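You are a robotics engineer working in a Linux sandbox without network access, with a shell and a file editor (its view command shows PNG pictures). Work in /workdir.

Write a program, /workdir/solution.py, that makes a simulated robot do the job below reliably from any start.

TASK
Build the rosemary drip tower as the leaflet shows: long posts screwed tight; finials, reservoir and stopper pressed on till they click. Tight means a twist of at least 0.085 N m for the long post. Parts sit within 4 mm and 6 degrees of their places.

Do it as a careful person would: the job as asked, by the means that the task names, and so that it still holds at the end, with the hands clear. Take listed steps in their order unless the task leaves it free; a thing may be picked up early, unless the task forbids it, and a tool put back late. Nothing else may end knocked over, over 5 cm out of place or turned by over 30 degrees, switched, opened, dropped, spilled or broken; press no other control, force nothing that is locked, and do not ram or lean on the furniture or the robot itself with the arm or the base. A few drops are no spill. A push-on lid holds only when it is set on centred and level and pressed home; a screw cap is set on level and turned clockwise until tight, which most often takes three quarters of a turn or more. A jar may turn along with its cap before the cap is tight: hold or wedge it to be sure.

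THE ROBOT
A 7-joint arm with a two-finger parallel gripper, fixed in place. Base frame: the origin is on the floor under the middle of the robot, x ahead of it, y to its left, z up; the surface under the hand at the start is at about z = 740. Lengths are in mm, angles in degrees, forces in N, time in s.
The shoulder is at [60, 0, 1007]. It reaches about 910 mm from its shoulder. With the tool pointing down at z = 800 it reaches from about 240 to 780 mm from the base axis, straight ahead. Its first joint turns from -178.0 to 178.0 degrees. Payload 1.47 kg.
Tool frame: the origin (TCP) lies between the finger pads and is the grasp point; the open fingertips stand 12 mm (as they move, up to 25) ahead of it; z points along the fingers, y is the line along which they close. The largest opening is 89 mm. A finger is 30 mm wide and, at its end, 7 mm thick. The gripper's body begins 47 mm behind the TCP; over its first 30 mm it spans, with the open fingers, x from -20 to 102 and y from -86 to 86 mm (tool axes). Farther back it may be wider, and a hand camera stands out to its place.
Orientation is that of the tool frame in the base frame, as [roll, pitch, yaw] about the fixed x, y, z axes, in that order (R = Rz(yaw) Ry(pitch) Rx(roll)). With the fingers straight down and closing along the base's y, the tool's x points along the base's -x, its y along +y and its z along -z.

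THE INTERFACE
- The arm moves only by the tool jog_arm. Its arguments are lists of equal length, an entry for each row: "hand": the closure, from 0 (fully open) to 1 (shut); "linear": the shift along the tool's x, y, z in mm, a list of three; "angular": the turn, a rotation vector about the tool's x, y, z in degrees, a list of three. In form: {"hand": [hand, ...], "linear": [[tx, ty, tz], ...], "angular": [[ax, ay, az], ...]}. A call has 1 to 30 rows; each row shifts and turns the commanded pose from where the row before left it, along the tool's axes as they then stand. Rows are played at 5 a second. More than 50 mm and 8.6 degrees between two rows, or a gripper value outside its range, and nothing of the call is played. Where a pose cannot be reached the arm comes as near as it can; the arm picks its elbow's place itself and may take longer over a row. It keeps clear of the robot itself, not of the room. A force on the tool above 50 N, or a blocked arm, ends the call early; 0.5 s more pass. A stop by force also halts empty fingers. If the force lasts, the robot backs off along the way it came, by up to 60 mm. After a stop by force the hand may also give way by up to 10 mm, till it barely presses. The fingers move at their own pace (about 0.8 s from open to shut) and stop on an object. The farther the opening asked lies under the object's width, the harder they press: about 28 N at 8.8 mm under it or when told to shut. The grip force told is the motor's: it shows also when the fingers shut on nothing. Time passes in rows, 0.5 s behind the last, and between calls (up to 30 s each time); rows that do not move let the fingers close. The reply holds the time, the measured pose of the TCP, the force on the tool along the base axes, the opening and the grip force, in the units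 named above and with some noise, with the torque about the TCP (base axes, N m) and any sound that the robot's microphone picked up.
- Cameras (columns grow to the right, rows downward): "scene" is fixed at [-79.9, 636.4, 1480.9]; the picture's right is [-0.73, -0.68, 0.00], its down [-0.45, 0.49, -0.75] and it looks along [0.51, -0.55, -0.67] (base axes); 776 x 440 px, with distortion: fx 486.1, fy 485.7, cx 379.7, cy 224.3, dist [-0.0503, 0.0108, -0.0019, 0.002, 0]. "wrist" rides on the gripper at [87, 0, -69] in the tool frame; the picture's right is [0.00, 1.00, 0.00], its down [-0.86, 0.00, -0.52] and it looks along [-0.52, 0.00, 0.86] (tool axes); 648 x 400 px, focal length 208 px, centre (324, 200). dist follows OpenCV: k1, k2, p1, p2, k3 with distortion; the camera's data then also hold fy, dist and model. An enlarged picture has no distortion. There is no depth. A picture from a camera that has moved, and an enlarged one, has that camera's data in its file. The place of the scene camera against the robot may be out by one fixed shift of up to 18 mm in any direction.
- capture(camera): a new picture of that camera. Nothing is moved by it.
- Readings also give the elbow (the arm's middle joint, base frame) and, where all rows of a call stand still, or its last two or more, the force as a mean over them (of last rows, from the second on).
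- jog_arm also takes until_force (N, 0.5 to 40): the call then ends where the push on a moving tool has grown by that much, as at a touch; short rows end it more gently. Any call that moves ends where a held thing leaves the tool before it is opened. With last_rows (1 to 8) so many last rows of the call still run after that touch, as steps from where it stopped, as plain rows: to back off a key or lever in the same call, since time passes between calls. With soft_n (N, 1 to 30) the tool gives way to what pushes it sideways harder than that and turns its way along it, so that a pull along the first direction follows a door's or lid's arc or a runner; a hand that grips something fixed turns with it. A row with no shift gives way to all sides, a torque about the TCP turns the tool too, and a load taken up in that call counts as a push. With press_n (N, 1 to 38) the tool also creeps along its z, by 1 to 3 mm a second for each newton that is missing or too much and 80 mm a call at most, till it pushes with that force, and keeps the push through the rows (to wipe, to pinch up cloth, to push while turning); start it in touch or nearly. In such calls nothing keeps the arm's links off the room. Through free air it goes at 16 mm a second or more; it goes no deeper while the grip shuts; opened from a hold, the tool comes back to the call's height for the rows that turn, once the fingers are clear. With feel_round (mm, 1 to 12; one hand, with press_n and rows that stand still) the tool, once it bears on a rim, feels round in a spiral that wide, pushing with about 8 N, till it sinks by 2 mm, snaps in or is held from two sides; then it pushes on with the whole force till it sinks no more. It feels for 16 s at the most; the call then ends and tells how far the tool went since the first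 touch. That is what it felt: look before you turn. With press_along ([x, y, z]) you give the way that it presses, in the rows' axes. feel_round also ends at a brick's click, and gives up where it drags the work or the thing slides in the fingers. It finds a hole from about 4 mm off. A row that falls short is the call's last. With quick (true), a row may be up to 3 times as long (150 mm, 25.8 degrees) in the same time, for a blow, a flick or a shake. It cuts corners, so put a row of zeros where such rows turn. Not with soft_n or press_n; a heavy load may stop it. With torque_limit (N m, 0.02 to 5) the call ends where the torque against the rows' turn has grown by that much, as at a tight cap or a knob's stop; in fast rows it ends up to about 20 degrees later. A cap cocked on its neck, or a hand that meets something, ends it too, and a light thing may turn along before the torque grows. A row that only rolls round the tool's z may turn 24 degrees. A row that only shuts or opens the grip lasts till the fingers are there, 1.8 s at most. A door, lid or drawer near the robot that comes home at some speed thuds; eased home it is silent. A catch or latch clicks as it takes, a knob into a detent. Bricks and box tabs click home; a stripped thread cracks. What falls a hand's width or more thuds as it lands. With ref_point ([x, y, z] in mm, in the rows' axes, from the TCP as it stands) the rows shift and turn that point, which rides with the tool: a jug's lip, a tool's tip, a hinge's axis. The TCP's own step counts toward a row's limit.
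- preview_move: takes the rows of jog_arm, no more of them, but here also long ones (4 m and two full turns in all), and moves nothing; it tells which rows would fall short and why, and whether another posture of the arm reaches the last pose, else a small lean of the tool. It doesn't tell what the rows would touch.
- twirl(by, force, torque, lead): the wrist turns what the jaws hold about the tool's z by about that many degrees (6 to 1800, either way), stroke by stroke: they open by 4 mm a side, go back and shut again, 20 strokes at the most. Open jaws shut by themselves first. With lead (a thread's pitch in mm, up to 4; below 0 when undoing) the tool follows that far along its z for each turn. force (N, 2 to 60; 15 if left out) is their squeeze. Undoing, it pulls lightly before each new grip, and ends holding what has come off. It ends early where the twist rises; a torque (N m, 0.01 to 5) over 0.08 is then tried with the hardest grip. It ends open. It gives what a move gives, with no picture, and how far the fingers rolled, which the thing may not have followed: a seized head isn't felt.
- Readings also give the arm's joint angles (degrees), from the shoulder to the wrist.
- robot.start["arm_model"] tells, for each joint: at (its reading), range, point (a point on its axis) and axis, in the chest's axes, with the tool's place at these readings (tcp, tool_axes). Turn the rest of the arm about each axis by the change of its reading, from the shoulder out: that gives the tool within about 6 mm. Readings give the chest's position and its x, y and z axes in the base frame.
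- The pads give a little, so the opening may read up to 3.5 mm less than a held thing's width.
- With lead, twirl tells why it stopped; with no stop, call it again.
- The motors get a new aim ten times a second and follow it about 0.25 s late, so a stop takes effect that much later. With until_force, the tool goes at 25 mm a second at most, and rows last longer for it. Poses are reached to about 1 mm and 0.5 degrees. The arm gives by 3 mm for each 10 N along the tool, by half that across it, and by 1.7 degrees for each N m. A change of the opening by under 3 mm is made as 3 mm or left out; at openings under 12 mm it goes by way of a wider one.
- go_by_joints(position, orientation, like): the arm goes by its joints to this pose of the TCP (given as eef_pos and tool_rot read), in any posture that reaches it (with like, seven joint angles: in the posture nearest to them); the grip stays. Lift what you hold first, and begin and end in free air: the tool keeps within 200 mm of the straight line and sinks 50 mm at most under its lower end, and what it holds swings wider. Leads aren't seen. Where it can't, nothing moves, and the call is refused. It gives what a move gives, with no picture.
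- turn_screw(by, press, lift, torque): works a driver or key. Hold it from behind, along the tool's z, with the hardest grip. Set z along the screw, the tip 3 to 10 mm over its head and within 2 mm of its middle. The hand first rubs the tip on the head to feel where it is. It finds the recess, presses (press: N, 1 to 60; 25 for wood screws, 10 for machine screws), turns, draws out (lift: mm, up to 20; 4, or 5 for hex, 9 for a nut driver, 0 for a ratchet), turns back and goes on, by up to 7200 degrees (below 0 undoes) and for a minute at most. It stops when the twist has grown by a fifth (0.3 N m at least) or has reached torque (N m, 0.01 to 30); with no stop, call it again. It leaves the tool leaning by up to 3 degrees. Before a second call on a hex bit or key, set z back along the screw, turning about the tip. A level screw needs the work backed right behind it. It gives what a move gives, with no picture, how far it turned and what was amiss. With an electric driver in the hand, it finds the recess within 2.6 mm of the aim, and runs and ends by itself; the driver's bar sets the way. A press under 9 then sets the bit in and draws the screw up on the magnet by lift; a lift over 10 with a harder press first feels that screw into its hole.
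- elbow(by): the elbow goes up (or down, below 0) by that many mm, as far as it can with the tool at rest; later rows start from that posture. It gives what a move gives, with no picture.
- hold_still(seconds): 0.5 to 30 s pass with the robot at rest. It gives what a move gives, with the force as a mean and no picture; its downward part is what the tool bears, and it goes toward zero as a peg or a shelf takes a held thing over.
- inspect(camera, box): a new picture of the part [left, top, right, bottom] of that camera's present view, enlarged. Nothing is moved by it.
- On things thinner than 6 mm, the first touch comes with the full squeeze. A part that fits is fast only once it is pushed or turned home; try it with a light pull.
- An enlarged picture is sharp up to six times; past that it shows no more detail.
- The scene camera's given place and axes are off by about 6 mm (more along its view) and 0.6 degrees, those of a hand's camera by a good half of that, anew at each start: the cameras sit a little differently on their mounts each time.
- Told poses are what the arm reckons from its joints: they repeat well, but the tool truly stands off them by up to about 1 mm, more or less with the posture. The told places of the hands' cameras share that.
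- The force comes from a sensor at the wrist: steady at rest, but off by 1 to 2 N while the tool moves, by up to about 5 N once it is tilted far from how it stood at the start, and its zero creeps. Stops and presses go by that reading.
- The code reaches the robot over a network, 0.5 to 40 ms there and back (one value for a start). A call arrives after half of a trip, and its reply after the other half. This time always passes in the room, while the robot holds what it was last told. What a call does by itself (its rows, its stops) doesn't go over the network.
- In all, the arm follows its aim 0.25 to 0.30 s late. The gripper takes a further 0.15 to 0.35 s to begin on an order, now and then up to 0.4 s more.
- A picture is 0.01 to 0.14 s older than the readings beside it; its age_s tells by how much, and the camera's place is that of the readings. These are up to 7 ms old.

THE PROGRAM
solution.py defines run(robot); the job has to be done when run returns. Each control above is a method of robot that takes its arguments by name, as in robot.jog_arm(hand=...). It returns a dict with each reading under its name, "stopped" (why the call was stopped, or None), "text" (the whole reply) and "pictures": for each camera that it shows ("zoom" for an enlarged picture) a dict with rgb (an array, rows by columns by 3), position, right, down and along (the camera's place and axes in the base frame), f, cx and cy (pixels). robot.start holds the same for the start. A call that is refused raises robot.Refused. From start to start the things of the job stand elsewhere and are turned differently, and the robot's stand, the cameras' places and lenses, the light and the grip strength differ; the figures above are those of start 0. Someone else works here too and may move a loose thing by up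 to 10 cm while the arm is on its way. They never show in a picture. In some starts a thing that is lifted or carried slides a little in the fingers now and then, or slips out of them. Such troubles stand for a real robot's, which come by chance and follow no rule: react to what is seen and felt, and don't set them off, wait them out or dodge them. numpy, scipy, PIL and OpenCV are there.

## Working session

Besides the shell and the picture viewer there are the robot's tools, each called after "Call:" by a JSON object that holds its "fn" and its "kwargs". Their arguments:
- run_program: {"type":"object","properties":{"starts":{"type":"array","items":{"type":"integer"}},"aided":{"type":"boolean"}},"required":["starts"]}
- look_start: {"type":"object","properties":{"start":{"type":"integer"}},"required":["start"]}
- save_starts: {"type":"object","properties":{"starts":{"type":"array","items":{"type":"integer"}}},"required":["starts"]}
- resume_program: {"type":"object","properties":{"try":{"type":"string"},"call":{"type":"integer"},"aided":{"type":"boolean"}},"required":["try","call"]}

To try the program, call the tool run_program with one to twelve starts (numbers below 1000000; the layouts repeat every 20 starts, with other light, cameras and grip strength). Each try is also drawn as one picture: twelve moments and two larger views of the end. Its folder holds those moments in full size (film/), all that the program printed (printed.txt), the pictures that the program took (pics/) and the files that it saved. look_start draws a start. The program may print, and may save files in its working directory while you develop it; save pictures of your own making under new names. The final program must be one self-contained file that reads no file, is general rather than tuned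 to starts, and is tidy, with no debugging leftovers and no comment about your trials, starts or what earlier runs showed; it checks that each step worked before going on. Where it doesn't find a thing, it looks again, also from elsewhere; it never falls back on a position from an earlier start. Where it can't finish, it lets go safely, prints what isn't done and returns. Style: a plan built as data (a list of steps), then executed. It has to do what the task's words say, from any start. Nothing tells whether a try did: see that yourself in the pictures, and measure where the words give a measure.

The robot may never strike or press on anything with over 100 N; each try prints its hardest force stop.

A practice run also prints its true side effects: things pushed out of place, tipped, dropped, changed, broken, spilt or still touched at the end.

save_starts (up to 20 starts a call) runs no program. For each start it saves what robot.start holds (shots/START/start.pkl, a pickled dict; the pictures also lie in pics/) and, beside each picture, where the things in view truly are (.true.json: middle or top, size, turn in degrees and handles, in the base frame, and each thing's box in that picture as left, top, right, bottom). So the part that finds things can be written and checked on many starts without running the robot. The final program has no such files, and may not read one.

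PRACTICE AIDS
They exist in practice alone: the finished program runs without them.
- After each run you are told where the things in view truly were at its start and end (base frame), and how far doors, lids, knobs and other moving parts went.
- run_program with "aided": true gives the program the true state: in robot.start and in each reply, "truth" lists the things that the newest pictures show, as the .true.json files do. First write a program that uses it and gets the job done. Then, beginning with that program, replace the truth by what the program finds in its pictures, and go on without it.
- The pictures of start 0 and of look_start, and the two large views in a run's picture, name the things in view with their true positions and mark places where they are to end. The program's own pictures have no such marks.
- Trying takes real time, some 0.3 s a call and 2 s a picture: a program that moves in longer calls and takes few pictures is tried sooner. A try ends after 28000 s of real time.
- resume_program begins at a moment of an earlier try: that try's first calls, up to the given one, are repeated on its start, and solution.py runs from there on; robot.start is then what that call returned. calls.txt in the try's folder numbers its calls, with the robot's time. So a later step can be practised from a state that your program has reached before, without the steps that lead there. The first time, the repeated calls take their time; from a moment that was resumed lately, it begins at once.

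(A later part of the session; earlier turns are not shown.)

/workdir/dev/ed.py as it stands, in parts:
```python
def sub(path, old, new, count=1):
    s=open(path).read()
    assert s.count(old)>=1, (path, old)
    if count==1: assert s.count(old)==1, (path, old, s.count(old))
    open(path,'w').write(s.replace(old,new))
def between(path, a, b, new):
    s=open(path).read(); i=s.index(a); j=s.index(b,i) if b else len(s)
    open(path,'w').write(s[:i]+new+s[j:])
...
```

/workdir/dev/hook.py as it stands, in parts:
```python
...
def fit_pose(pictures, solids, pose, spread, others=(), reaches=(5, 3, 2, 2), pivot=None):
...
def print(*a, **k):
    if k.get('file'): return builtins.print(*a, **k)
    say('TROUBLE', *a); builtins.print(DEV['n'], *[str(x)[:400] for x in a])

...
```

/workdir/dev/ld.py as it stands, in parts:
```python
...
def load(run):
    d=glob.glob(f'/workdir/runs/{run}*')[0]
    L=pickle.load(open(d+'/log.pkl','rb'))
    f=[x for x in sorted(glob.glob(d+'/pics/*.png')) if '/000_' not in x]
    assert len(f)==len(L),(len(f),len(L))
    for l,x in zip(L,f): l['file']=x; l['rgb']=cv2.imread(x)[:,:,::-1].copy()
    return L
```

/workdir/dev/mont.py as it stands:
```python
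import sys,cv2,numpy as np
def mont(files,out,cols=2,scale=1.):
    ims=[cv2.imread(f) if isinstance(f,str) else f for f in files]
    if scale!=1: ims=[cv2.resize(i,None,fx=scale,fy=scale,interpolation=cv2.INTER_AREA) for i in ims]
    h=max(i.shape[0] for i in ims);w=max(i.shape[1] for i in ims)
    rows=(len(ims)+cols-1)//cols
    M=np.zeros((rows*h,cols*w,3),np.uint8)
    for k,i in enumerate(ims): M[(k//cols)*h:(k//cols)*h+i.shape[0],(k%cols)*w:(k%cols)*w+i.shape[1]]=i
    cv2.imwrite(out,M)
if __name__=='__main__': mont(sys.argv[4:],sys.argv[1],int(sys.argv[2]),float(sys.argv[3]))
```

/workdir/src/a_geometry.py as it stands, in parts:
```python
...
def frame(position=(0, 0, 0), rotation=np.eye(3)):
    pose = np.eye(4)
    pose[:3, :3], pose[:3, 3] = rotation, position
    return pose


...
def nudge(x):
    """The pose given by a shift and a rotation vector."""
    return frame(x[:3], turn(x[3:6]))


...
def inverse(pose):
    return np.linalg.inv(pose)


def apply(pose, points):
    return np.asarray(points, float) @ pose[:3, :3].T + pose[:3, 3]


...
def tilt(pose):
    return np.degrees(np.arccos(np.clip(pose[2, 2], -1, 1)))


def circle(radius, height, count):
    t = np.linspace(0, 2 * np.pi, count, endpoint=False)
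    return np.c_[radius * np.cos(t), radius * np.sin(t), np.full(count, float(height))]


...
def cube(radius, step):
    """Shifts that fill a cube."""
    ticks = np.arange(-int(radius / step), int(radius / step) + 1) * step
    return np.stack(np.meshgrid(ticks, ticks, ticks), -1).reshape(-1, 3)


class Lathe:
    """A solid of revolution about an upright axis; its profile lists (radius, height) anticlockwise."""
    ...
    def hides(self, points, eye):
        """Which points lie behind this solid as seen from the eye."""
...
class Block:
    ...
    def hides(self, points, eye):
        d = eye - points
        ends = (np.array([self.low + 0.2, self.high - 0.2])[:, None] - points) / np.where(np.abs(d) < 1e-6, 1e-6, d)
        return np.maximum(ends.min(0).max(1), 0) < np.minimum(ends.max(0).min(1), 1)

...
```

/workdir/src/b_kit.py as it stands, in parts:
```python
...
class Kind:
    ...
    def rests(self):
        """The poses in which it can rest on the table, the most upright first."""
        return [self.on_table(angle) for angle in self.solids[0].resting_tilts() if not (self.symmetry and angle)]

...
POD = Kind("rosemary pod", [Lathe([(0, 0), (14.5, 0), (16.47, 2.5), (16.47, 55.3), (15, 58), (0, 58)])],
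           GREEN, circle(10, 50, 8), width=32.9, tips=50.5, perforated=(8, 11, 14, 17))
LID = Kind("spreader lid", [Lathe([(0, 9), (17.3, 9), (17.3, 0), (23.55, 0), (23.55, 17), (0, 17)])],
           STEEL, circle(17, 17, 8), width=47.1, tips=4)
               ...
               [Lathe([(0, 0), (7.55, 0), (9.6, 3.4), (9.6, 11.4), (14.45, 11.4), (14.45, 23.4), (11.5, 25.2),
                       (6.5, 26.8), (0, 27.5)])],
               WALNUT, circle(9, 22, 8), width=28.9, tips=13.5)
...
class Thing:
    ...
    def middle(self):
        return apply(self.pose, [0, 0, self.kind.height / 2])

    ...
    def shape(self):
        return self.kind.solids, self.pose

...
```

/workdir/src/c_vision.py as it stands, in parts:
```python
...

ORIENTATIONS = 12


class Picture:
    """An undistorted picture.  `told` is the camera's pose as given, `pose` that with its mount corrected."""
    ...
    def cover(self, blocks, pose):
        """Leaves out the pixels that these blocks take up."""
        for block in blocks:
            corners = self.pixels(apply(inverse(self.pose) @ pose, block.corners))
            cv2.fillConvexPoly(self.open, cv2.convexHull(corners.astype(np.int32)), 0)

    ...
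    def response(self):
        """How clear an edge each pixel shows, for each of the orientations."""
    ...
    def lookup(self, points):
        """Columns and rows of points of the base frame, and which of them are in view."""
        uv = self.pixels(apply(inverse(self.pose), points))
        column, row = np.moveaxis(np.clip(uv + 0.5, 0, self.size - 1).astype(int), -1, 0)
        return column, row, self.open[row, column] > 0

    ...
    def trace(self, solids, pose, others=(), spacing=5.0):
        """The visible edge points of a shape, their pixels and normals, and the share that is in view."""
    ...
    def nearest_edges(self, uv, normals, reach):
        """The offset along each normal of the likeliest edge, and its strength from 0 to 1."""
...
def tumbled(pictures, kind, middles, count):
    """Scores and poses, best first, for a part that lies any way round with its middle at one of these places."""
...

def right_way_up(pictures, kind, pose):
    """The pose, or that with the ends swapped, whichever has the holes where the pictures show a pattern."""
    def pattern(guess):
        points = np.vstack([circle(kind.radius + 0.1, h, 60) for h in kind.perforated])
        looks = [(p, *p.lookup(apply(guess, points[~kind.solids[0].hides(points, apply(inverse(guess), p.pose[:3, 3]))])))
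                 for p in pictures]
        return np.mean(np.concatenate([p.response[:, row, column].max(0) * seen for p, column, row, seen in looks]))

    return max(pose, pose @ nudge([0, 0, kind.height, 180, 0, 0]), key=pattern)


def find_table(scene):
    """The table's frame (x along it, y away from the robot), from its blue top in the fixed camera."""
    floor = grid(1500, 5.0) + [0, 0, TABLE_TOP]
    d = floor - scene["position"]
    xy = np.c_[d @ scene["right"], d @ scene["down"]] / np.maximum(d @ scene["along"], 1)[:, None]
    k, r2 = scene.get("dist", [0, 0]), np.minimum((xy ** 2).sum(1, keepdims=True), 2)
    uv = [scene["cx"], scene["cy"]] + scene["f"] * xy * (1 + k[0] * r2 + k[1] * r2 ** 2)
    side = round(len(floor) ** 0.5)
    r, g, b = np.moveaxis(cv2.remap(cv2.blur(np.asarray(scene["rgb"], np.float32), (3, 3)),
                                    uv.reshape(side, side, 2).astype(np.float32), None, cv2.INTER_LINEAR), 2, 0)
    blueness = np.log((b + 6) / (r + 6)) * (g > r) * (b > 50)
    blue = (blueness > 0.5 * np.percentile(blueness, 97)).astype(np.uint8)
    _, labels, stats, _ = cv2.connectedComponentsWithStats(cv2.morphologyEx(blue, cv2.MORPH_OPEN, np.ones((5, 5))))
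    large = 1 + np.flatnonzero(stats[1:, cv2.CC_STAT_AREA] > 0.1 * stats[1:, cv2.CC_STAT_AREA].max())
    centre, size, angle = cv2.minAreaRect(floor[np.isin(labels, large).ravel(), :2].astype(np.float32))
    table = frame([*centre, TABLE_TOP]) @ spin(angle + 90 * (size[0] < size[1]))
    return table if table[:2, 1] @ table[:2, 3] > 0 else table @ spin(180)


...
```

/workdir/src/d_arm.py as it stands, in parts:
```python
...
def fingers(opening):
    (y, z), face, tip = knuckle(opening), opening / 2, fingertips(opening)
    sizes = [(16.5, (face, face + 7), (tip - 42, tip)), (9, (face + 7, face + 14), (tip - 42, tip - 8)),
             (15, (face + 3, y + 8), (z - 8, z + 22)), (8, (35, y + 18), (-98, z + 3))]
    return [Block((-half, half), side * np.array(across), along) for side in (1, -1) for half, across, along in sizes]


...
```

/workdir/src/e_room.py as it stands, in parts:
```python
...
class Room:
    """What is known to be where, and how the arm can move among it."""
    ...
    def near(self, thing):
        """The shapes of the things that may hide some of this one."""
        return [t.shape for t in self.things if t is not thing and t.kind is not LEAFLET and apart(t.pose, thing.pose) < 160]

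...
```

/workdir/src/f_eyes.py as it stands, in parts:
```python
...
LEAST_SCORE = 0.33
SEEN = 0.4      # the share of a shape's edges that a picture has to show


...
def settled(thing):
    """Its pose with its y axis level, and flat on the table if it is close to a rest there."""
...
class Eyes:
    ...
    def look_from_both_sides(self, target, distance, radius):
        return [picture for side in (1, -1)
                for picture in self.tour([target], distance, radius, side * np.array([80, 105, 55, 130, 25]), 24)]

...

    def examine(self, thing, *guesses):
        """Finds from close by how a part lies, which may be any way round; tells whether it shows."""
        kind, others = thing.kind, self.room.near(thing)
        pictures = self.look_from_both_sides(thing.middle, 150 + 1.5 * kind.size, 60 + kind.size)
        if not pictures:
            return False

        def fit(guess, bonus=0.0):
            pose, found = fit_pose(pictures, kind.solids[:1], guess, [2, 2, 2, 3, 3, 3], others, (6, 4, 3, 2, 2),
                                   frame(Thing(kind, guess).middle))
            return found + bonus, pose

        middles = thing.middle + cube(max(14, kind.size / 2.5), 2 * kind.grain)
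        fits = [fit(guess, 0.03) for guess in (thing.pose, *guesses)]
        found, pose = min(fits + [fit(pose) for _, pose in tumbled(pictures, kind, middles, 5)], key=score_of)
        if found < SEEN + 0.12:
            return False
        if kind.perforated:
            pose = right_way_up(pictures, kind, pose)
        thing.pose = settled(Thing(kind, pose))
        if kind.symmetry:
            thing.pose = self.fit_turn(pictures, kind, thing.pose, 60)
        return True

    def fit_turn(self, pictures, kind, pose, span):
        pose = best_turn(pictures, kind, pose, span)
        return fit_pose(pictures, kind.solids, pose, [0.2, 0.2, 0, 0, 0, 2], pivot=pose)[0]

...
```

```bash
cd /workdir; cat dev/hook.py dev/r2.py dev/r4.py dev/build.sh dev/fn.sh dev/brief.py dev/show.py dev/ed.py; ls
```

```text
# ================================================================ DEV HOOKS
import pickle, traceback, base64, zlib
DEV = dict(log=[], n=0, f=None, robot=None, clock=0)
np.set_printoptions(suppress=True, linewidth=200, precision=2)
def say(*a):
    if DEV['f'] is None: DEV['f'] = open('dev.txt', 'w')
    print(f"[{DEV['n']:3d} {DEV['clock']:6.1f} {time.process_time():5.0f}]", *a, file=DEV['f'], flush=True)
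class Spy:
    def __init__(self, robot):
        self.r, self.start, self.Refused = robot, robot.start, robot.Refused
    def __getattr__(self, name):
        def call(**kw):
            try:
                r = getattr(self.r, name)(**kw)
            except self.Refused as e:
                say('REFUSED', name, e); raise
            DEV['n'] += 1; DEV['clock'] = r.get('clock', DEV['clock'])
            if 'truth' in r: DEV['truth'] = r['truth']
            if name not in ('inspect', 'capture'):
                opts = {k: v for k, v in kw.items() if k not in ('hand', 'linear', 'angular', 'position', 'orientation', 'like')}
                extra = {k: v for k, v in r.items() if k not in ('stopped', 'text', 'clock', 'eef_pos', 'tool_rot', 'force', 'torque', 'grip_width', 'grasp_force', 'joint angles', 'elbow', 'chest position', 'chest axes', 'pictures', 'truth', 'mean force') and not k.startswith(('joints allow', 'stopped in'))}
                say(' ', name, len(kw.get('hand', [])), opts or '', r.get('eef_pos'), 'F', r.get('force'), 'w', r.get('grip_width'), (r['stopped'] or '')[:75], extra or '', np.round(r['joint angles']).astype(int) if name == 'go_by_joints' else '')
            DEV.setdefault('texts', []).append((DEV['n'], name, kw, r['text']))
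            return r
        return call
_photo = Eyes.photograph
def photo(self, points):
    p = _photo(self, points)
    p.n = DEV['n']; DEV['pics'] = DEV.get('pics', [])[-3:] + [p]
    DEV['log'].append(dict(n=p.n, position=p.told[:3, 3], right=p.told[:3, 0], down=p.told[:3, 1], along=p.told[:3, 2], f=p.f, cx=p.centre[0] + .5, cy=p.centre[1] + .5, mount=self.mount, tool=self.tool(p), w=self.mover.opening, truth=DEV.get('truth'),
                           things=[(t.kind.name, t.pose, t.fitted) for t in self.room.things], load=self.mover.load and (self.mover.load.kind.name, self.mover.load.pose)))
    return p
Eyes.photograph = photo
_fit = fit_pose
def fit_pose(pictures, solids, pose, spread, others=(), reaches=(5, 3, 2, 2), pivot=None):
    T, found = _fit(pictures, solids, pose, spread, others, reaches, pivot)
    DEV['best'] = max(DEV.get('best', 0), found * (len(reaches) == 5))
    if len(pictures) == 1:
        import sys
        say('   fit', sys._getframe(1).f_code.co_name, 'found %.2f' % found, 'shift', T[:3, 3] - pose[:3, 3], 'turn', turn_vector(T @ inverse(pose)))
        DEV['log'][-1].setdefault('fits', []).append(pictures[0].trace(solids, T, others, 7)[1].astype(np.float32))
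        DEV['log'][-1].setdefault('found', []).append((sys._getframe(1).f_code.co_name, found))
    return T, found
def report(room):
    truth = DEV.get('truth') or []
    for t in room.things:
        say('thing', t.kind.name, (t.pose[:3, 3] if t.kind in (LEAFLET, RACK) else t.middle).round(1), 'yaw %.0f tilt %.0f' % (bearing(t.pose[:3, 2] if tilt(t.pose) > 45 else t.pose[:3, 0]), tilt(t.pose)))
def finish():
    pickle.dump(DEV['log'], open('log.pkl', 'wb')); pickle.dump(DEV.get('texts'), open('texts.pkl', 'wb'))
def save_state(b, tag):
    names = {id(t): n for n, t in b.built.items()}
    st = dict(things=[(t.kind.name, t.pose, t.fitted, names.get(id(t))) for t in b.room.things], mount=b.eyes.mount, camera=b.eyes.camera, table=b.room.table, closure=b.mover.closure, aim=b.mover.aim,
              start={k: v for k, v in DEV['start'].items() if k in ('arm_model', 'chest position', 'eef_pos', 'tool_rot')}, lens=(b.eyes.lens.f, b.eyes.lens.centre), n=DEV['n'], load=b.mover.load and (b.mover.load.kind.name, b.mover.load.pose))
    DEV.setdefault('states', {})[DEV['n']] = st
    pickle.dump(DEV['states'], open('states.pkl', 'wb')); say('=== STATE', tag)
def make_builder(robot):
    if 'STATE' not in globals():
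        DEV['start'] = robot.start
        return Builder(robot, PLAN)
    st = pickle.loads(zlib.decompress(base64.b64decode(STATE)))
    kinds = {k.name: k for k in globals().values() if isinstance(k, Kind)}
    DEV['start'], DEV['n'] = st['start'], st['n']
    b = Builder.__new__(Builder); b.robot = robot
    b.room = Room(Chain(st['start']), st['table']); b.mover = Mover(robot, b.room); b.mover.closure, b.mover.aim = st['closure'], st['aim']
    
    e = b.eyes = Eyes.__new__(Eyes); e.robot, e.mover, e.room, e.parts = robot, b.mover, b.room, [BASE] + [s.kind for s in PLAN]
    e.lens = Picture(dict(right=[1, 0, 0], down=[0, 1, 0], along=[0, 0, 1], position=[0, 0, 0], rgb=np.zeros((400, 648, 3), np.uint8), f=st['lens'][0], cx=st['lens'][1][0] + .5, cy=st['lens'][1][1] + .5))
    b.hand = Hand(b.mover, b.eyes)
    e.camera, e.mount, b.built = st['camera'], st['mount'], {}
    for kind, pose, fitted, name in st['things']:
        b.room.things.append(Thing(kinds[kind], frame(pose[:3, 3], Rotation.from_matrix(pose[:3, :3] / np.linalg.norm(pose[:3, :3], axis=0)).as_matrix()), fitted))
        if name: b.built[name] = b.room.things[-1]
    return b

_plan = Room.plan_carry
def plan(self, thing, goals, grips, lift=0.0):
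    c = _plan(self, thing, goals, grips, lift)
    if grips: say('plan', thing.kind.name, c and ('cost %.1f lean %.0f' % (c.cost, 180 - tilt(c.grip.pose)), c.grip.pose[:3, 3], 'tilt %.0f->%.0f' % (tilt(thing.pose), tilt(goals[0]))))
    return c
Room.plan_carry = plan
_lower = Hand.lower
def lower(self, place, entry):
    r = _lower(self, place, entry); say('short %.1f' % r); return r
Hand.lower = lower

import builtins
def print(*a, **k):
    if k.get('file'): return builtins.print(*a, **k)
    say('TROUBLE', *a); builtins.print(DEV['n'], *[str(x)[:400] for x in a])

_ll = Eyes.locate_load
def ll(self):
    load = self.mover.load
    before = load.pose.copy(); r = _ll(self)
    d = difference(load.pose, before)
    if np.abs(d).max() > 1.5 or not np.abs(d).max() > 1e-9: say('LOAD', d.round(1))
Eyes.locate_load = ll
def desc(t): return '%s %s tilt %.0f dir %.0f' % (t.kind.name, t.middle.round(0), tilt(t.pose), bearing(t.pose[:, 2]))
def truth_near(t):
    T = [(np.linalg.norm(np.array(x['centre']) - t.middle), x['tilt'], x['centre']) for x in DEV.get('truth') or [] if t.kind.name.split()[-1] in x['name']]
    return 'TRUE off %.1f tilt %s' % min(T)[:2] if T else ''
_ex = Eyes.examine
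def ex(self, thing, *g):
    before = desc(thing); DEV['best'] = 0; r = _ex(self, thing, *g)
    say('EXAMINE', r, '%.2f' % DEV['best'], before, '->', desc(thing)[len(thing.kind.name):], truth_near(thing))
    for l in DEV['log'][-2:]: l['examined'] = (thing.kind.name, thing.pose, r)
    for l, p in zip(DEV['log'][-2:], DEV['pics'][-2:]): l['fits'] = [p.trace(thing.kind.solids, thing.pose, self.room.near(thing), 7)[1].astype(np.float32)]
    return r
Eyes.examine = ex
_se = Eyes.search
def se(self, pictures, kind, around):
    say('SEARCH', kind.name, around.round(0), len(pictures))
    DEV['log'][-1]['search'] = (kind.name, around, [p.n for p in pictures], self.room.table, [(t.kind.name, t.pose, t.fitted) for t in self.room.things])
    return _se(self, pictures, kind, around)
Eyes.search = se
def drop(b, over, rng, speed=20, lean=0):
    """own test: lets the held part fall while the hand moves"""
    m = b.mover
    d = circle(speed, 0, 12)[rng.integers(12)]
    goal = displaced(over, np.r_[0, 0, 0, circle(lean, 0, 12)[rng.integers(12)]])
    if np.isnan(b.room.chain.solve([frame(-4 * d) @ goal])).any(): goal, d = over, 0 * d
    m.travel(frame(-4 * d) @ goal)
    m.closure = float(1 - (m.grip.span + 14) / FULL_OPENING)
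    m.play([frame(k * d) @ m.aim for k in range(1, 6)])
    m.play([m.aim] * 3); m.set_fingers(0)
    say('DROPPED', m.load.kind.name)
    raise Trouble('test drop')

def run(robot):
    robot = Spy(robot)
    try:
        b = make_builder(robot); m = b.mover
        if not b.built:
            b.prepare(); report(b.room); say('mount', b.eyes.mount[:3, 3], turn_vector(b.eyes.mount)); save_state(b, 'prepared')
        for step in PLAN:
            if step.name in b.built: continue
            try: b.perform(step)
            except Trouble as e:
                print('FAILED', e); break
            save_state(b, step.name); finish()
        b.withdraw()
    except Exception:
        print(traceback.format_exc()[-400:])
    finish()

GROUPS = [[LONG_POST, CUP, FINIAL, LID], [FILTER, SHORT_POST, STOPPER, DISH], [POD, VALVE, CARAFE, FINIAL], [RESERVOIR, LID, DISH, LONG_POST], [STOPPER, CARAFE, VALVE, POD], [FINIAL, FILTER, CUP, SHELF]]
def run(robot):
    seed = int(abs(robot.start['eef_pos'][0] * 10 + robot.start['eef_pos'][1] * 70)); rng = np.random.default_rng(seed)
    robot = Spy(robot)
    try:
        b = make_builder(robot); m = b.mover
        b.prepare(); report(b.room); save_state(b, 'prepared')
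        kinds = [k for k in GROUPS[int(abs(np.linalg.norm(b.built['base'].pose[:2, 3]))) % 6]] if 0 else list(rng.choice(sum(GROUPS, []), 5, replace=False))
        for kind in kinds:
            dropped = False
            for _ in range(9):
                try:
                    if m.load or m.opening < 3: b.hand.empty()
                    thing = b.eyes.find(kind)
                    if tilt(thing.pose) > 3:
                        if not any(b.hand.stage(t) for t in [thing] + b.room.neighbours(thing)): print('CANT STAGE', desc(thing)); break
                    elif not dropped:
                        spot = b.room.spare_spots(thing)[0] @ kind.rests[0]
                        carry = b.room.plan_carry(thing, [spot], top_grips(kind))
                        b.hand.pick(thing, carry.grip); dropped = True
                        drop(b, raised(spot @ spin(carry.turn) @ carry.grip.pose, rng.uniform(85, 200)), rng, 15, rng.choice([0, 25, 40]))
                    else:
                        ok = b.eyes.examine(thing)
                        if ok and tilt(thing.pose) < 3: say('TROUBLE OK', desc(thing)); break
                        if not ok: b.room.lose(thing, 'not there')
                except Missing as e: print('FAILED', e); break
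                except (Trouble, robot.Refused) as e:
                    say('TROUBLE', e); b.hand.empty()
            else: print('GAVE UP', kind.name)
            save_state(b, kind.name); finish()
        b.withdraw()
    except Exception:
        print(traceback.format_exc()[-500:])
    finish()
#!/bin/bash
# build.sh [extra dev files...]
cd /workdir; cat src/*.py "$@" > solution.py; python3 -m py_compile solution.py && wc -l solution.py
f () 
{ 
    awk -v a=$2 -v b=$3 '{n=substr($0,2,3)+0} n>=a&&n<=b' ../runs/$1*/dev.txt | sed 's/^\[\(...\)[^]]*\]/\1/; s/jog_arm//; s/until_force/uf/' | cut -c1-${4:-130}
}
# brief.py RUN [from] : one line per step
import sys,glob,re
d=sorted(glob.glob(f'/workdir/runs/{sys.argv[1]}*'))
for d in d:
    print('#',d.split('/')[-1]); line=''; lastH=-1
    for l in open(d+'/dev.txt'):
        if l[0]!='[' or ']' not in l: continue
        n=int(l[1:l.index(']')].split()[0]); t=l[l.index(']')+1:].strip()
        if len(sys.argv)>2 and n<int(sys.argv[2]): continue
        m=re.match(r'fit (\w+) found (\S+) shift \[(.*?)\] turn \[(.*?)\]',t)
        if m:
            sh=[float(x) for x in m[3].split()]; tu=[float(x) for x in m[4].split()]
            if m[1]=='fit' and n==lastH: continue
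            if m[1]=='fit': lastH=n
            line+=f" {dict(fit_loose='P',locate_load='H',locate_tower='T',settled='S',best='S',fit='H').get(m[1],m[1])}{m[2][1:]}"
            if max(map(abs,sh))>2 or max(map(abs,tu))>2: line+='(%.1f %.1f %.1f|%.0f %.0f %.0f)'%(*sh,*tu)
        elif t.startswith('plan'): line+=' '+(re.sub(r"plan .*cost (\S+) lean (\d+).*",r"c\1/\2",t) if 'cost' in t else 'noplan')
        elif t.startswith('short'): line+=' s'+t[6:]
        elif t.startswith('=== STATE'): print(n,t[10:]+':'+line); line=''
        elif t.startswith(('TROUBLE','LOAD','PECK','EXAMINE','SEARCH')): line+=f' !{n} '+t.replace('TROUBLE ','')[:130]+'!'
        elif t.startswith('twirl'): line+=' tw'+re.search(r"rolled': (\d+)",t)[1]+('*' if 'twist' in t else '')
        elif "'heard': 'snap'" in t: line+=' snap%.0f'%float(re.search(r'F \[.*?,.*?,(.*?)\]',t)[1])
        elif 'feel_round' in t: line+=f' <{n} '+re.search(r'F (\[.*?\])',t)[1]+t[t.index(' w '):][8:].strip()[:110]+'>'
    print('..',line)
# show.py RUN scale cols n n n ... -> /tmp/a.png  (overlays of fits)
import sys,glob,pickle,cv2,numpy as np
from mont import mont
d=glob.glob(f'/workdir/runs/{sys.argv[1]}*')[0]
L=pickle.load(open(d+'/log.pkl','rb'))
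F=[x for x in sorted(glob.glob(d+'/pics/*.png')) if '/000_' not in x][-len(L):]
out=[]; want=[int(a) for a in sys.argv[4:]]
for l,f in zip(L,F):
    if l['n'] in want or not want:
        im=cv2.imread(f); im=(255*(im/255.)**.8).astype(np.uint8)
        for k,uv in enumerate((l.get('fits',[])[:1]+l.get('fits',[])[1:][-2:])):
            for u in uv: cv2.circle(im,tuple((u*16).astype(int)),20,[(0,255,255),(255,0,255),(0,255,0)][k],-1,cv2.LINE_AA,4)
        cv2.putText(im,str(l['n']),(5,25),0,.9,(0,0,255),2); out.append(im)
mont(out,'/tmp/a.png',int(sys.argv[3]),float(sys.argv[2]))
def sub(path, old, new, count=1):
    s=open(path).read()
    assert s.count(old)>=1, (path, old)
    if count==1: assert s.count(old)==1, (path, old, s.count(old))
    open(path,'w').write(s.replace(old,new))
def between(path, a, b, new):
    s=open(path).read(); i=s.index(a); j=s.index(b,i) if b else len(s)
    open(path,'w').write(s[:i]+new+s[j:])
A,B,C,D,R,F,G,H=['/workdir/src/'+n for n in 'a_geometry.py b_kit.py c_vision.py d_arm.py e_room.py f_eyes.py g_work.py h_plan.py'.split()]
__pycache__
dev
pics
runs
shots
solution.py
src
start0
```

```bash
cd /workdir/dev; grep -h "EXAMINE.*lid" ../runs/025_start10/dev.txt ../runs/025_start12/dev.txt | cut -c1-170; python3 show.py 025_start10 0.7 2 253 255; cp /tmp/a.png /tmp/b.png;  python3 show.py 025_start12 0.7 2 186 188; python3 -c "
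import cv2,numpy as np
cv2.imwrite('/tmp/a.png',np.vstack([cv2.imread('/tmp/b.png'),cv2.imread('/tmp/a.png')]))"
```

```text
[255  451.5    90] EXAMINE True 0.97 spreader lid [257. 489. 748.] tilt 0 dir 0 ->  [258. 488. 748.] tilt 0 dir 0 TRUE off 1.9 tilt 180
[259  464.9    95] EXAMINE True 0.97 spreader lid [258. 488. 748.] tilt 0 dir 0 ->  [258. 488. 748.] tilt 0 dir 0 TRUE off 1.9 tilt 180
[188  443.4   262] EXAMINE True 0.99 spreader lid [445.  22. 748.] tilt 0 dir 0 ->  [445.  20. 748.] tilt 0 dir 0 TRUE off 1.2 tilt 180
[192  456.2   267] EXAMINE True 0.97 spreader lid [445.  20. 748.] tilt 0 dir 0 ->  [445.  21. 748.] tilt 0 dir 0 TRUE off 1.3 tilt 180
```

View /tmp/a.png

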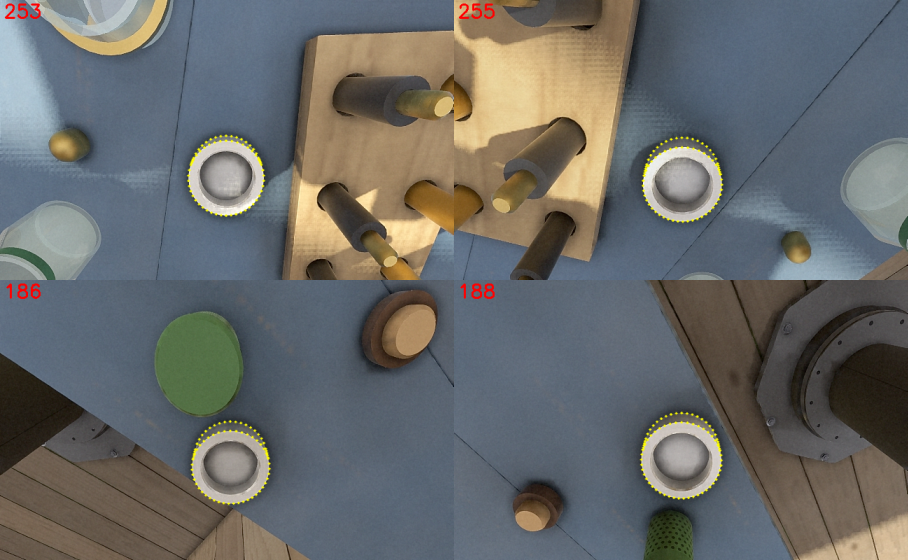

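```bash
cd /workdir/dev; grep -h "EXAMINE\|SEARCH\|TROUBLE\|DROPPED" ../runs/025_start11/dev.txt | cut -c1-160 | head -24; grep -n "plan spreader" -A8 ../runs/024_start9/dev.txt | cut -c1-100 | head -12
```

```text
[ 59  100.6    35] DROPPED drip dish
[ 59  100.6    35] TROUBLE test drop
[ 70  117.3    36] SEARCH drip dish [-61. 624. 873.] 3
[ 74  127.8    42] EXAMINE False 0.51 drip dish [-91. 589. 748.] tilt 180 dir 0 ->  [-91. 589. 748.] tilt 180 dir 0 TRUE off 0.9 tilt 0
[ 95  179.5    73] SEARCH drip dish [-61. 624. 873.] 10
[100  191.8    80] EXAMINE True 0.65 drip dish [-90. 589. 748.] tilt 180 dir 0 ->  [-90. 589. 748.] tilt 180 dir -141 TRUE off 0.7 tilt 0
[104  202.8    82] TROUBLE the drip dish isn't where it was
[114  217.1    82] SEARCH drip dish [-90. 589. 748.] 3
[118  227.1    88] EXAMINE True 0.65 drip dish [-90. 589. 748.] tilt 180 dir 0 ->  [-90. 589. 750.] tilt 180 dir -117 TRUE off 3.4 tilt 0
[146  282.9    93] TROUBLE the drip dish isn't where it was
[155  295.8    93] SEARCH drip dish [-69. 594. 769.] 3
[159  305.5    99] EXAMINE True 0.67 drip dish [-37. 580. 748.] tilt 180 dir 0 ->  [-37. 581. 751.] tilt 180 dir 173 TRUE off 3.7 tilt 0
[173  339.7   102] TROUBLE the arm was stopped: stopped in row 6: the arm was blocked (arm near the robot's body); the commanded pose is now the measured one
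[178  344.7   102] TROUBLE ed(goal @ grip.pose, lift))
369:[263  655.7    55] plan spreader lid ('cost 0.0 lean 0', array([ 0.  ,  0.  , 27.14]))
370-[264  657.8    55]   jog_arm 1  [283.9, 392.9, 1011.2] F [-0.4, 0.1, -0.1] w 61.3   
371-[265  659.9    55]   go_by_joints 0  [454.9, 354.4, 885.6] F [0.0, 0.1, 0.2] w 61.3   [ 43  16  
372-[266  661.7    55]   go_by_joints 0  [455.6, 354.0, 806.4] F [-0.3, -0.1, 0.4] w 61.3   [ 43  24
373-[267  661.7    55]    fit fit_loose found 0.98 shift [ 0.01  0.1  -0.03] turn [0. 0. 0.]
374-[268  662.9    55]   jog_arm 1  [455.0, 353.1, 791.2] F [-0.1, 0.4, 0.1] w 61.3   
375-[269  664.5    55]   jog_arm 5 {'until_force': 8} [455.2, 353.0, 767.3] F [-0.5, 0.5, 0.2] w 61.
376-[270  666.5    55]   jog_arm 1  [455.3, 353.0, 767.7] F [-0.4, 0.5, 0.4] w 46.5   
377-[271  667.6    55]   jog_arm 3  [454.9, 352.7, 806.7] F [-0.2, 0.0, -0.4] w 46.5   
```

```bash
cd /workdir/dev; python3 show.py 025_start11 0.7 2 72 74 98 100; cp /tmp/a.png /tmp/b.png;  python3 show.py 024_start9 0.7 2 267 ; python3 -c "
import cv2,numpy as np
a,b=cv2.imread('/tmp/b.png'),cv2.imread('/tmp/a.png')
b=np.pad(b,((0,0),(0,a.shape[1]-b.shape[1]),(0,0)))
cv2.imwrite('/tmp/a.png',np.vstack([a,b]))"; cat ld.py common.py
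```

```text
import pickle,glob,cv2,numpy as np,json
def load(run):
    d=glob.glob(f'/workdir/runs/{run}*')[0]
    L=pickle.load(open(d+'/log.pkl','rb'))
    f=[x for x in sorted(glob.glob(d+'/pics/*.png')) if '/000_' not in x]
    assert len(f)==len(L),(len(f),len(L))
    for l,x in zip(L,f): l['file']=x; l['rgb']=cv2.imread(x)[:,:,::-1].copy()
    return L
import sys,glob,pickle,time
exec(''.join(open(f).read() for f in sorted(glob.glob('/workdir/src/*.py'))))
from ld import load
from mont import mont
np.set_printoptions(suppress=True,linewidth=200,precision=2)
def draw(pic,items,scale=1.0,others=()):
    im=cv2.resize(pic.rgb[:,:,::-1],None,fx=scale,fy=scale,interpolation=cv2.INTER_CUBIC)
    im=(255*(im/255.)**.75).astype(np.uint8)
    for solids,T in items:
        for u in pic.trace(solids,T,others,6/scale)[1]:
            cv2.circle(im,tuple(((u+.5)*scale*16-8).astype(int)),14,(0,255,255),-1,cv2.LINE_AA,4)
    return im
```

View /tmp/a.png

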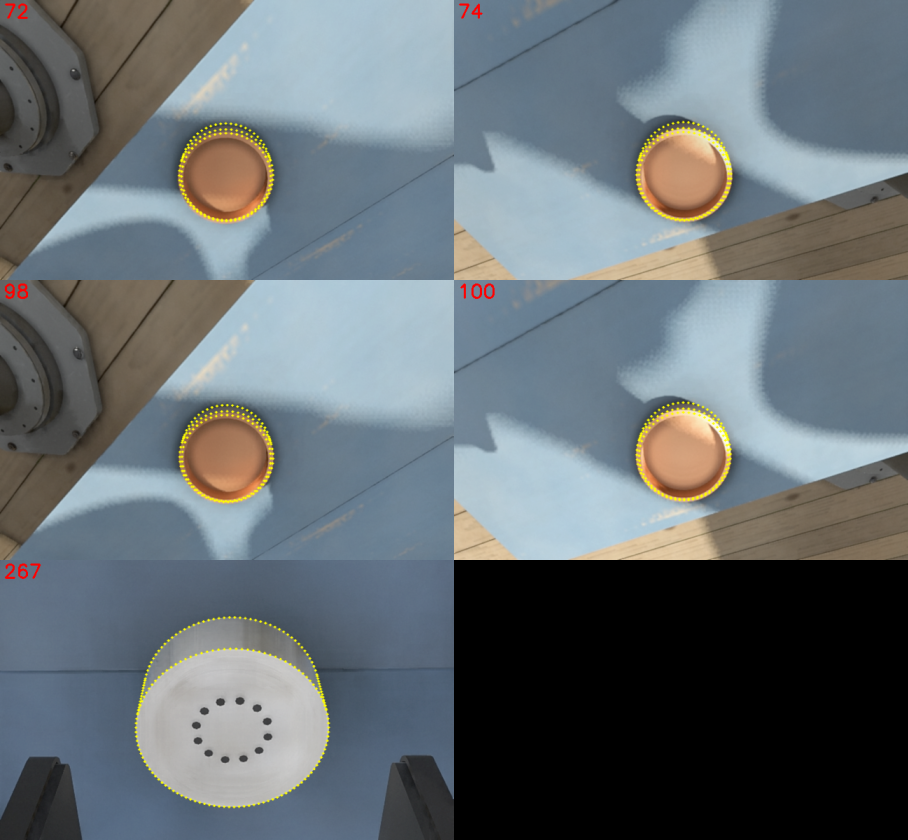

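```bash
cd /workdir/dev; cat > t16.py <<'E'
# offline: hypotheses for logged examinations
from common import *
kinds={k.name:k for k in list(globals().values()) if isinstance(k,Kind)}
def pic(l):
    p=Picture(l,l['mount']); p.cover(fingers(l['w']),l['tool']); return p
def cases(run):
    L=load(run)
    for a,b in zip(L,L[1:]):
        if 'examined' in a and 'examined' in b and a['examined'] is b['examined'] or ('examined' in a and 'examined' in b and np.array_equal(a['examined'][1],b['examined'][1]) and b['n']-a['n']<5 and a['examined'][0]==b['examined'][0]):
            name,pose,r=b['examined']; t=Thing(kinds[name],pose)
            T=[(np.linalg.norm(np.array(x['centre'])-t.middle),x['tilt']) for x in b['truth'] or [] if name.split()[-1] in x['name']]
            room=Room(None,None); room.things=[Thing(kinds[k],p,f) for k,p,f in b['things']]
            room.things=[x for x in room.things if not(x.kind is t.kind and np.linalg.norm(x.middle-t.middle)<6)]
            yield b['n'],t,[pic(a),pic(b)],room,(min(T) if T else None),r
if __name__=='__main__':
  for run,want in (('025_start11',(74,100)),('025_start10',(255,)),('025_start12',(188,))):
    for n,t,P,room,T,r in cases(run):
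        if n not in want: continue
        k=t.kind
        for rest in k.rests:
            if 10<tilt(rest)<170: continue
            g=frame(t.middle*[1,1,0])@rest
            pose,found=fit_pose(P,k.solids[:1],g,[2,2,2,3,3,3],room.near(t),(6,4,3,2,2),frame(Thing(k,g).middle))
            cnt=sum(len(p.trace(k.solids[:1],pose)[0]) for p in P)
            print(run,n,k.name,T,'%.0f->%.0f found %.2f count %d'%(tilt(rest),tilt(pose),found,cnt),Thing(k,pose).middle)
E
python3 t16.py
```

```text
025_start11 74 drip dish (np.float64(0.8592513501238501), 0) 0->0 found 0.90 count 468 [-90.1  589.04 748.48]
025_start11 74 drip dish (np.float64(0.8592513501238501), 0) 180->178 found 0.43 count 412 [-91.5  589.04 747.6 ]
025_start11 100 drip dish (np.float64(0.6784666419550149), 0) 0->0 found 0.91 count 465 [-90.36 589.12 748.16]
025_start11 100 drip dish (np.float64(0.6784666419550149), 0) 180->180 found 0.66 count 415 [-90.37 589.14 749.96]
025_start10 255 spreader lid (np.float64(1.9265858482581195), 180) 0->0 found 0.97 count 207 [257.87 488.02 748.29]
025_start10 255 spreader lid (np.float64(1.9265858482581195), 180) 180->180 found 0.85 count 379 [257.84 488.02 748.16]
025_start12 188 spreader lid (np.float64(1.1881598905966233), 180) 0->0 found 0.99 count 212 [444.94  20.21 748.39]
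025_start12 188 spreader lid (np.float64(1.1881598905966233), 180) 180->180 found 0.83 count 386 [444.95  20.23 748.28]
```

```bash
cd /workdir/dev; cat > t17.py <<'E'
from t16 import *
for run,want in (('025_start10',(255,)),('025_start12',(188,))):
    for n,t,P,room,T,r in cases(run):
        if n not in want: continue
        g=frame(t.middle*[1,1,0])@LID.rests[-1]
        def lay(x):
            s=Lathe([(0,9+x[3]),(17.3+x[4],9+x[3]),(17.3+x[4],0),(23.55,0),(23.55,17),(0,17)])
            return s
        res=[]
        for dr in np.arange(-1.5,1.1,.25):
            for dd in np.arange(-1,4.1,.5):
                pose,found=fit_pose(P,[lay([0,0,0,dd,dr])],g,[2,2,.3,0,0,0],(),(3,2,2))
                off=np.concatenate([np.abs(p.nearest_edges(*p.trace([lay([0,0,0,dd,dr])],pose)[1:3],2)[0]) for p in P])
                res.append((round(off.mean(),2),round(found,2),17.3+dr,9+dd))
        print(sorted(res)[:4])
E
python3 t17.py
```

```text
[(np.float64(0.34), np.float32(0.91), np.float64(17.05), np.float64(10.5)), (np.float64(0.35), np.float32(0.9), np.float64(17.05), np.float64(11.0)), (np.float64(0.35), np.float32(0.93), np.float64(17.3), np.float64(11.5)), (np.float64(0.36), np.float32(0.9), np.float64(16.8), np.float64(10.0))]
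[(np.float64(0.32), np.float32(0.91), np.float64(16.8), np.float64(10.5)), (np.float64(0.33), np.float32(0.91), np.float64(16.8), np.float64(10.0)), (np.float64(0.35), np.float32(0.9), np.float64(17.05), np.float64(11.0)), (np.float64(0.36), np.float32(0.9), np.float64(17.05), np.float64(10.5))]
```

```bash
cd /workdir/dev; cat > e1.py <<'E'
from ed import *
sub(B,"Lathe([(0, 9), (17.3, 9), (17.3, 0),","Lathe([(0, 10.3), (17, 10.3), (17, 0),")
sub(B,"(6.5, 26.8), (0, 27.5)])],","(6.5, 26.8), (3.2, 27.4), (0, 27.4)])],")
between(F,"    def examine(self, thing, *guesses):","    def fit_turn(",'''    def examine(self, thing, *guesses):
        """Finds from close by how a part lies, which may be any way round; tells whether it shows."""
        kind = thing.kind
        pictures = self.look_from_both_sides(thing.middle, 150 + 1.5 * kind.size, 60 + kind.size)
        pose = attitude(pictures, kind, [thing.pose, *guesses], self.room.near(thing)) if pictures else None
        if pose is None:
            return False
        thing.pose = settled(Thing(kind, pose))
        if kind.symmetry:
            thing.pose = self.fit_turn(pictures, kind, thing.pose, 60)
        return True

''')
between(C,"def right_way_up(","def find_table(",'''def upended(kind, pose):
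    return pose @ nudge([0, 0, kind.height, 180, 0, 0])


def perforation(pictures, kind, pose):
    """How much of a pattern the pictures show where the part has its holes."""
    holes, values = np.vstack([circle(kind.radius + 0.1, h, 60) for h in kind.perforated]), []
    for picture in pictures:
        facing = ~kind.solids[0].hides(holes, apply(inverse(pose), picture.pose[:3, 3]))
        column, row, seen = picture.lookup(apply(pose, holes[facing]))
        values += list(picture.response[:, row, column].max(0) * seen)
    return np.mean(values)


def attitude(pictures, kind, guesses, others):
    """The pose near the first of the guesses that explains the most edges in close pictures, or None."""
    def fit(guess, bonus=0.0):
        pose, found = fit_pose(pictures, kind.solids[:1], guess, [2, 2, 2, 3, 3, 3], others, (6, 4, 3, 2, 2),
                               frame(Thing(kind, guess).middle))
        length = sum(len(picture.trace(kind.solids[:1], pose, others)[0]) for picture in pictures)
        return (found + bonus - CLEARLY_SEEN) * length, pose

    middles = Thing(kind, guesses[0]).middle + cube(max(14, kind.size / 2.5), 2 * kind.grain)
    fits = [fit(guess, 0.03) for guess in guesses] + [fit(pose) for _, pose in tumbled(pictures, kind, middles, 5)]
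    fits.sort(key=score_of)
    evidence, pose = min(fits + [fit(upended(kind, pose)) for _, pose in fits[:2] if not kind.symmetry], key=score_of)
    if evidence <= 0:
        return None
    return max(pose, upended(kind, pose), key=lambda p: perforation(pictures, kind, p)) if kind.perforated else pose


''')
sub(C,"ORIENTATIONS = 12\n","ORIENTATIONS = 12\nSEEN = 0.4              # the share of a shape's edges that a picture has to show where it is expected\nCLEARLY_SEEN = 0.52     # and where it may be any way round\n")
sub(F,"SEEN = 0.4      # the share of a shape's edges that a picture has to show\n","")
E
python3 e1.py; cat > t18.py <<'E'
from t16 import *
print([ (k.name,[round(tilt(r)) for r in k.rests]) for k in kinds.values() if k.width])
for run in sys.argv[1:]:
    for n,t,P,room,T,r in cases(run):
        t0=time.time(); pose=attitude(P,t.kind,[t.pose],room.near(t))
        if pose is None: print(run[4:],n,t.kind.name,'was',r,'none',T and '%.0f %s'%T); continue
        x=Thing(t.kind,settled(Thing(t.kind,pose)))
        print(run[4:],n,t.kind.name,'was',r,'%.0f ->'%tilt(t.pose),'%.0f'%tilt(x.pose),x.middle.round(0),T and 'true %.0f %s'%T,'%.0fs'%(time.time()-t0),flush=True)
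E
(timeout 550 python3 t18.py 025_start10 025_start11 > /tmp/o1 & timeout 550 python3 t18.py 025_start13 025_start12 > /tmp/o2; wait); cat /tmp/o1; tail -n +2 /tmp/o2
```

```text
[('ring shelf', [0]), ('long post', [0, 90]), ('short post', [0, 90]), ('drip dish', [0, 90, 180]), ('carafe', [0, 90, 180]), ('infusion cup', [0, 82, 180]), ('steel filter', [0, 84, 180]), ('rosemary pod', [0, 90, 180]), ('spreader lid', [0, 90, 180]), ('finial', [0, 90]), ('drip valve', [0, 133, 180]), ('reservoir', [0, 90, 180]), ('stopper', [0, 59, 90, 180])]
start10 74 drip dish was True 0 -> 0 [-84. 622. 748.] true 1 0 5s
start10 78 drip dish was True 0 -> 0 [-84. 622. 748.] true 1 0 5s
start10 112 stopper was True 59 -> 59 [ 692. -111.  754.] None 5s
start10 153 stopper was True 0 -> 0 [635. -95. 754.] None 7s
start10 183 steel filter was True 180 -> 180 [ 92. 612. 766.] None 2s
start10 227 steel filter was True 0 -> 0 [ 35. 545. 766.] true 1 0 2s
start10 255 spreader lid was True 0 -> 180 [258. 488. 748.] true 2 180 6s
start10 259 spreader lid was True 0 -> 180 [258. 488. 748.] true 2 180 6s
start10 287 drip dish was True 0 -> 0 [-84. 638. 748.] true 1 0 5s
start10 291 drip dish was True 0 -> 0 [-84. 638. 748.] true 1 0 5s
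start11 74 drip dish was False 180 -> 9 [-89. 589. 749.] true 1 0 5s
start11 100 drip dish was True 180 -> 0 [-90. 589. 748.] true 1 0 4s
start11 118 drip dish was True 180 -> 0 [-90. 589. 748.] true 3 0 5s
start11 159 drip dish was True 180 -> 0 [-37. 581. 748.] true 4 0 5s
start13 74 short post was True 0 -> 0 [257. 552. 791.] true 1 0 8s
start13 78 short post was True 90 -> 90 [438. 327. 748.] true 2 90 12s
start13 103 short post was True 0 -> 0 [472. 323. 785.] true 1 0 5s
start13 133 infusion cup was True 180 -> 180 [ 82. 703. 770.] true 1 180 3s
start13 170 infusion cup was True 82 -> 82 [-115.  623.  768.] true 2 83 3s
start13 196 infusion cup was True 0 -> 0 [-83. 610. 770.] true 1 0 3s
start13 224 finial was True 0 -> 0 [-29. 496. 751.] true 1 0 8s
start13 228 finial was True 0 -> 0 [-29. 496. 751.] true 1 0 8s
start13 260 rosemary pod was True 90 -> 90 [662.  71. 756.] true 1 90 2s
start13 284 rosemary pod was True 0 -> 180 [ 650. -100.  769.] true 0 0 2s
start13 312 drip valve was True 0 -> 0 [502. 478. 761.] true 0 0 3s
start13 316 drip valve was True 0 -> 0 [502. 478. 761.] true 0 0 3s
start12 74 stopper was False none None
start12 78 stopper was False none None
start12 82 stopper was False none None
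start12 86 stopper was False none None
start12 90 stopper was False none None
start12 94 stopper was False none None
start12 114 stopper was False none None
start12 118 stopper was False none None
start12 142 stopper was False none None
start12 149 stopper was False none None
start12 156 stopper was False none None
start12 160 stopper was False none None
start12 188 spreader lid was True 0 -> 180 [445.  20. 748.] true 1 180 5s
start12 192 spreader lid was True 0 -> 180 [445.  21. 748.] true 1 180 5s
start12 223 rosemary pod was True 90 -> 90 [629. 130. 756.] true 1 90 2s
start12 272 rosemary pod was True 0 -> 0 [606. -54. 769.] true 1 0 1s
start12 300 infusion cup was False none 181 82
start12 304 infusion cup was False none 157 82
start12 308 infusion cup was False none 137 82
start12 312 infusion cup was False none 170 82
start12 316 infusion cup was True 82 -> 82 [ 19. 649. 768.] true 1 82 3s
start12 341 infusion cup was True 0 -> 0 [ -4. 551. 770.] true 2 0 2s
start12 352 stopper was False none None
start12 356 stopper was False none None
start12 360 stopper was False none None
start12 364 stopper was False none None
start12 368 stopper was False none None
start12 372 stopper was False none None
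start12 392 stopper was False none None
start12 396 stopper was False none None
start12 400 stopper was False none None
start12 423 stopper was False none None
```

```bash
cd /workdir/dev; cat > t19.py <<'E'
from t16 import *
ims=[]
for run in ('025_start13','025_start12'):
    for n,t,P,room,T,r in cases(run):
        if t.kind is not POD: continue
        pose=attitude(P,t.kind,[t.pose],room.near(t))
        print(run,n,T,[(round(tilt(p)),round(perforation(P,POD,p))) for p in (t.pose,upended(POD,t.pose),pose,upended(POD,pose))])
        if tilt(t.pose)<10:
            for p in P:
                c=p.lookup(t.middle[None]); ims.append(cv2.resize(p.rgb[c[1][0]-75:c[1][0]+75,c[0][0]-60:c[0][0]+60,::-1],None,fx=2,fy=2))
cv2.imwrite('/tmp/a.png',np.hstack(ims))
E
python3 t19.py
```

```text
025_start13 260 (np.float64(0.5485834680999286), 90) [(90, 158), (90, 128), (90, 157), (90, 129)]
025_start13 284 (np.float64(0.43994207144558545), 0) [(0, 143), (180, 145), (180, 144), (0, 142)]
025_start12 223 (np.float64(1.1262098776638487), 90) [(90, 164), (90, 140), (90, 165), (90, 139)]
025_start12 272 (np.float64(1.1884562187010148), 0) [(0, 142), (180, 139), (0, 141), (180, 140)]
```

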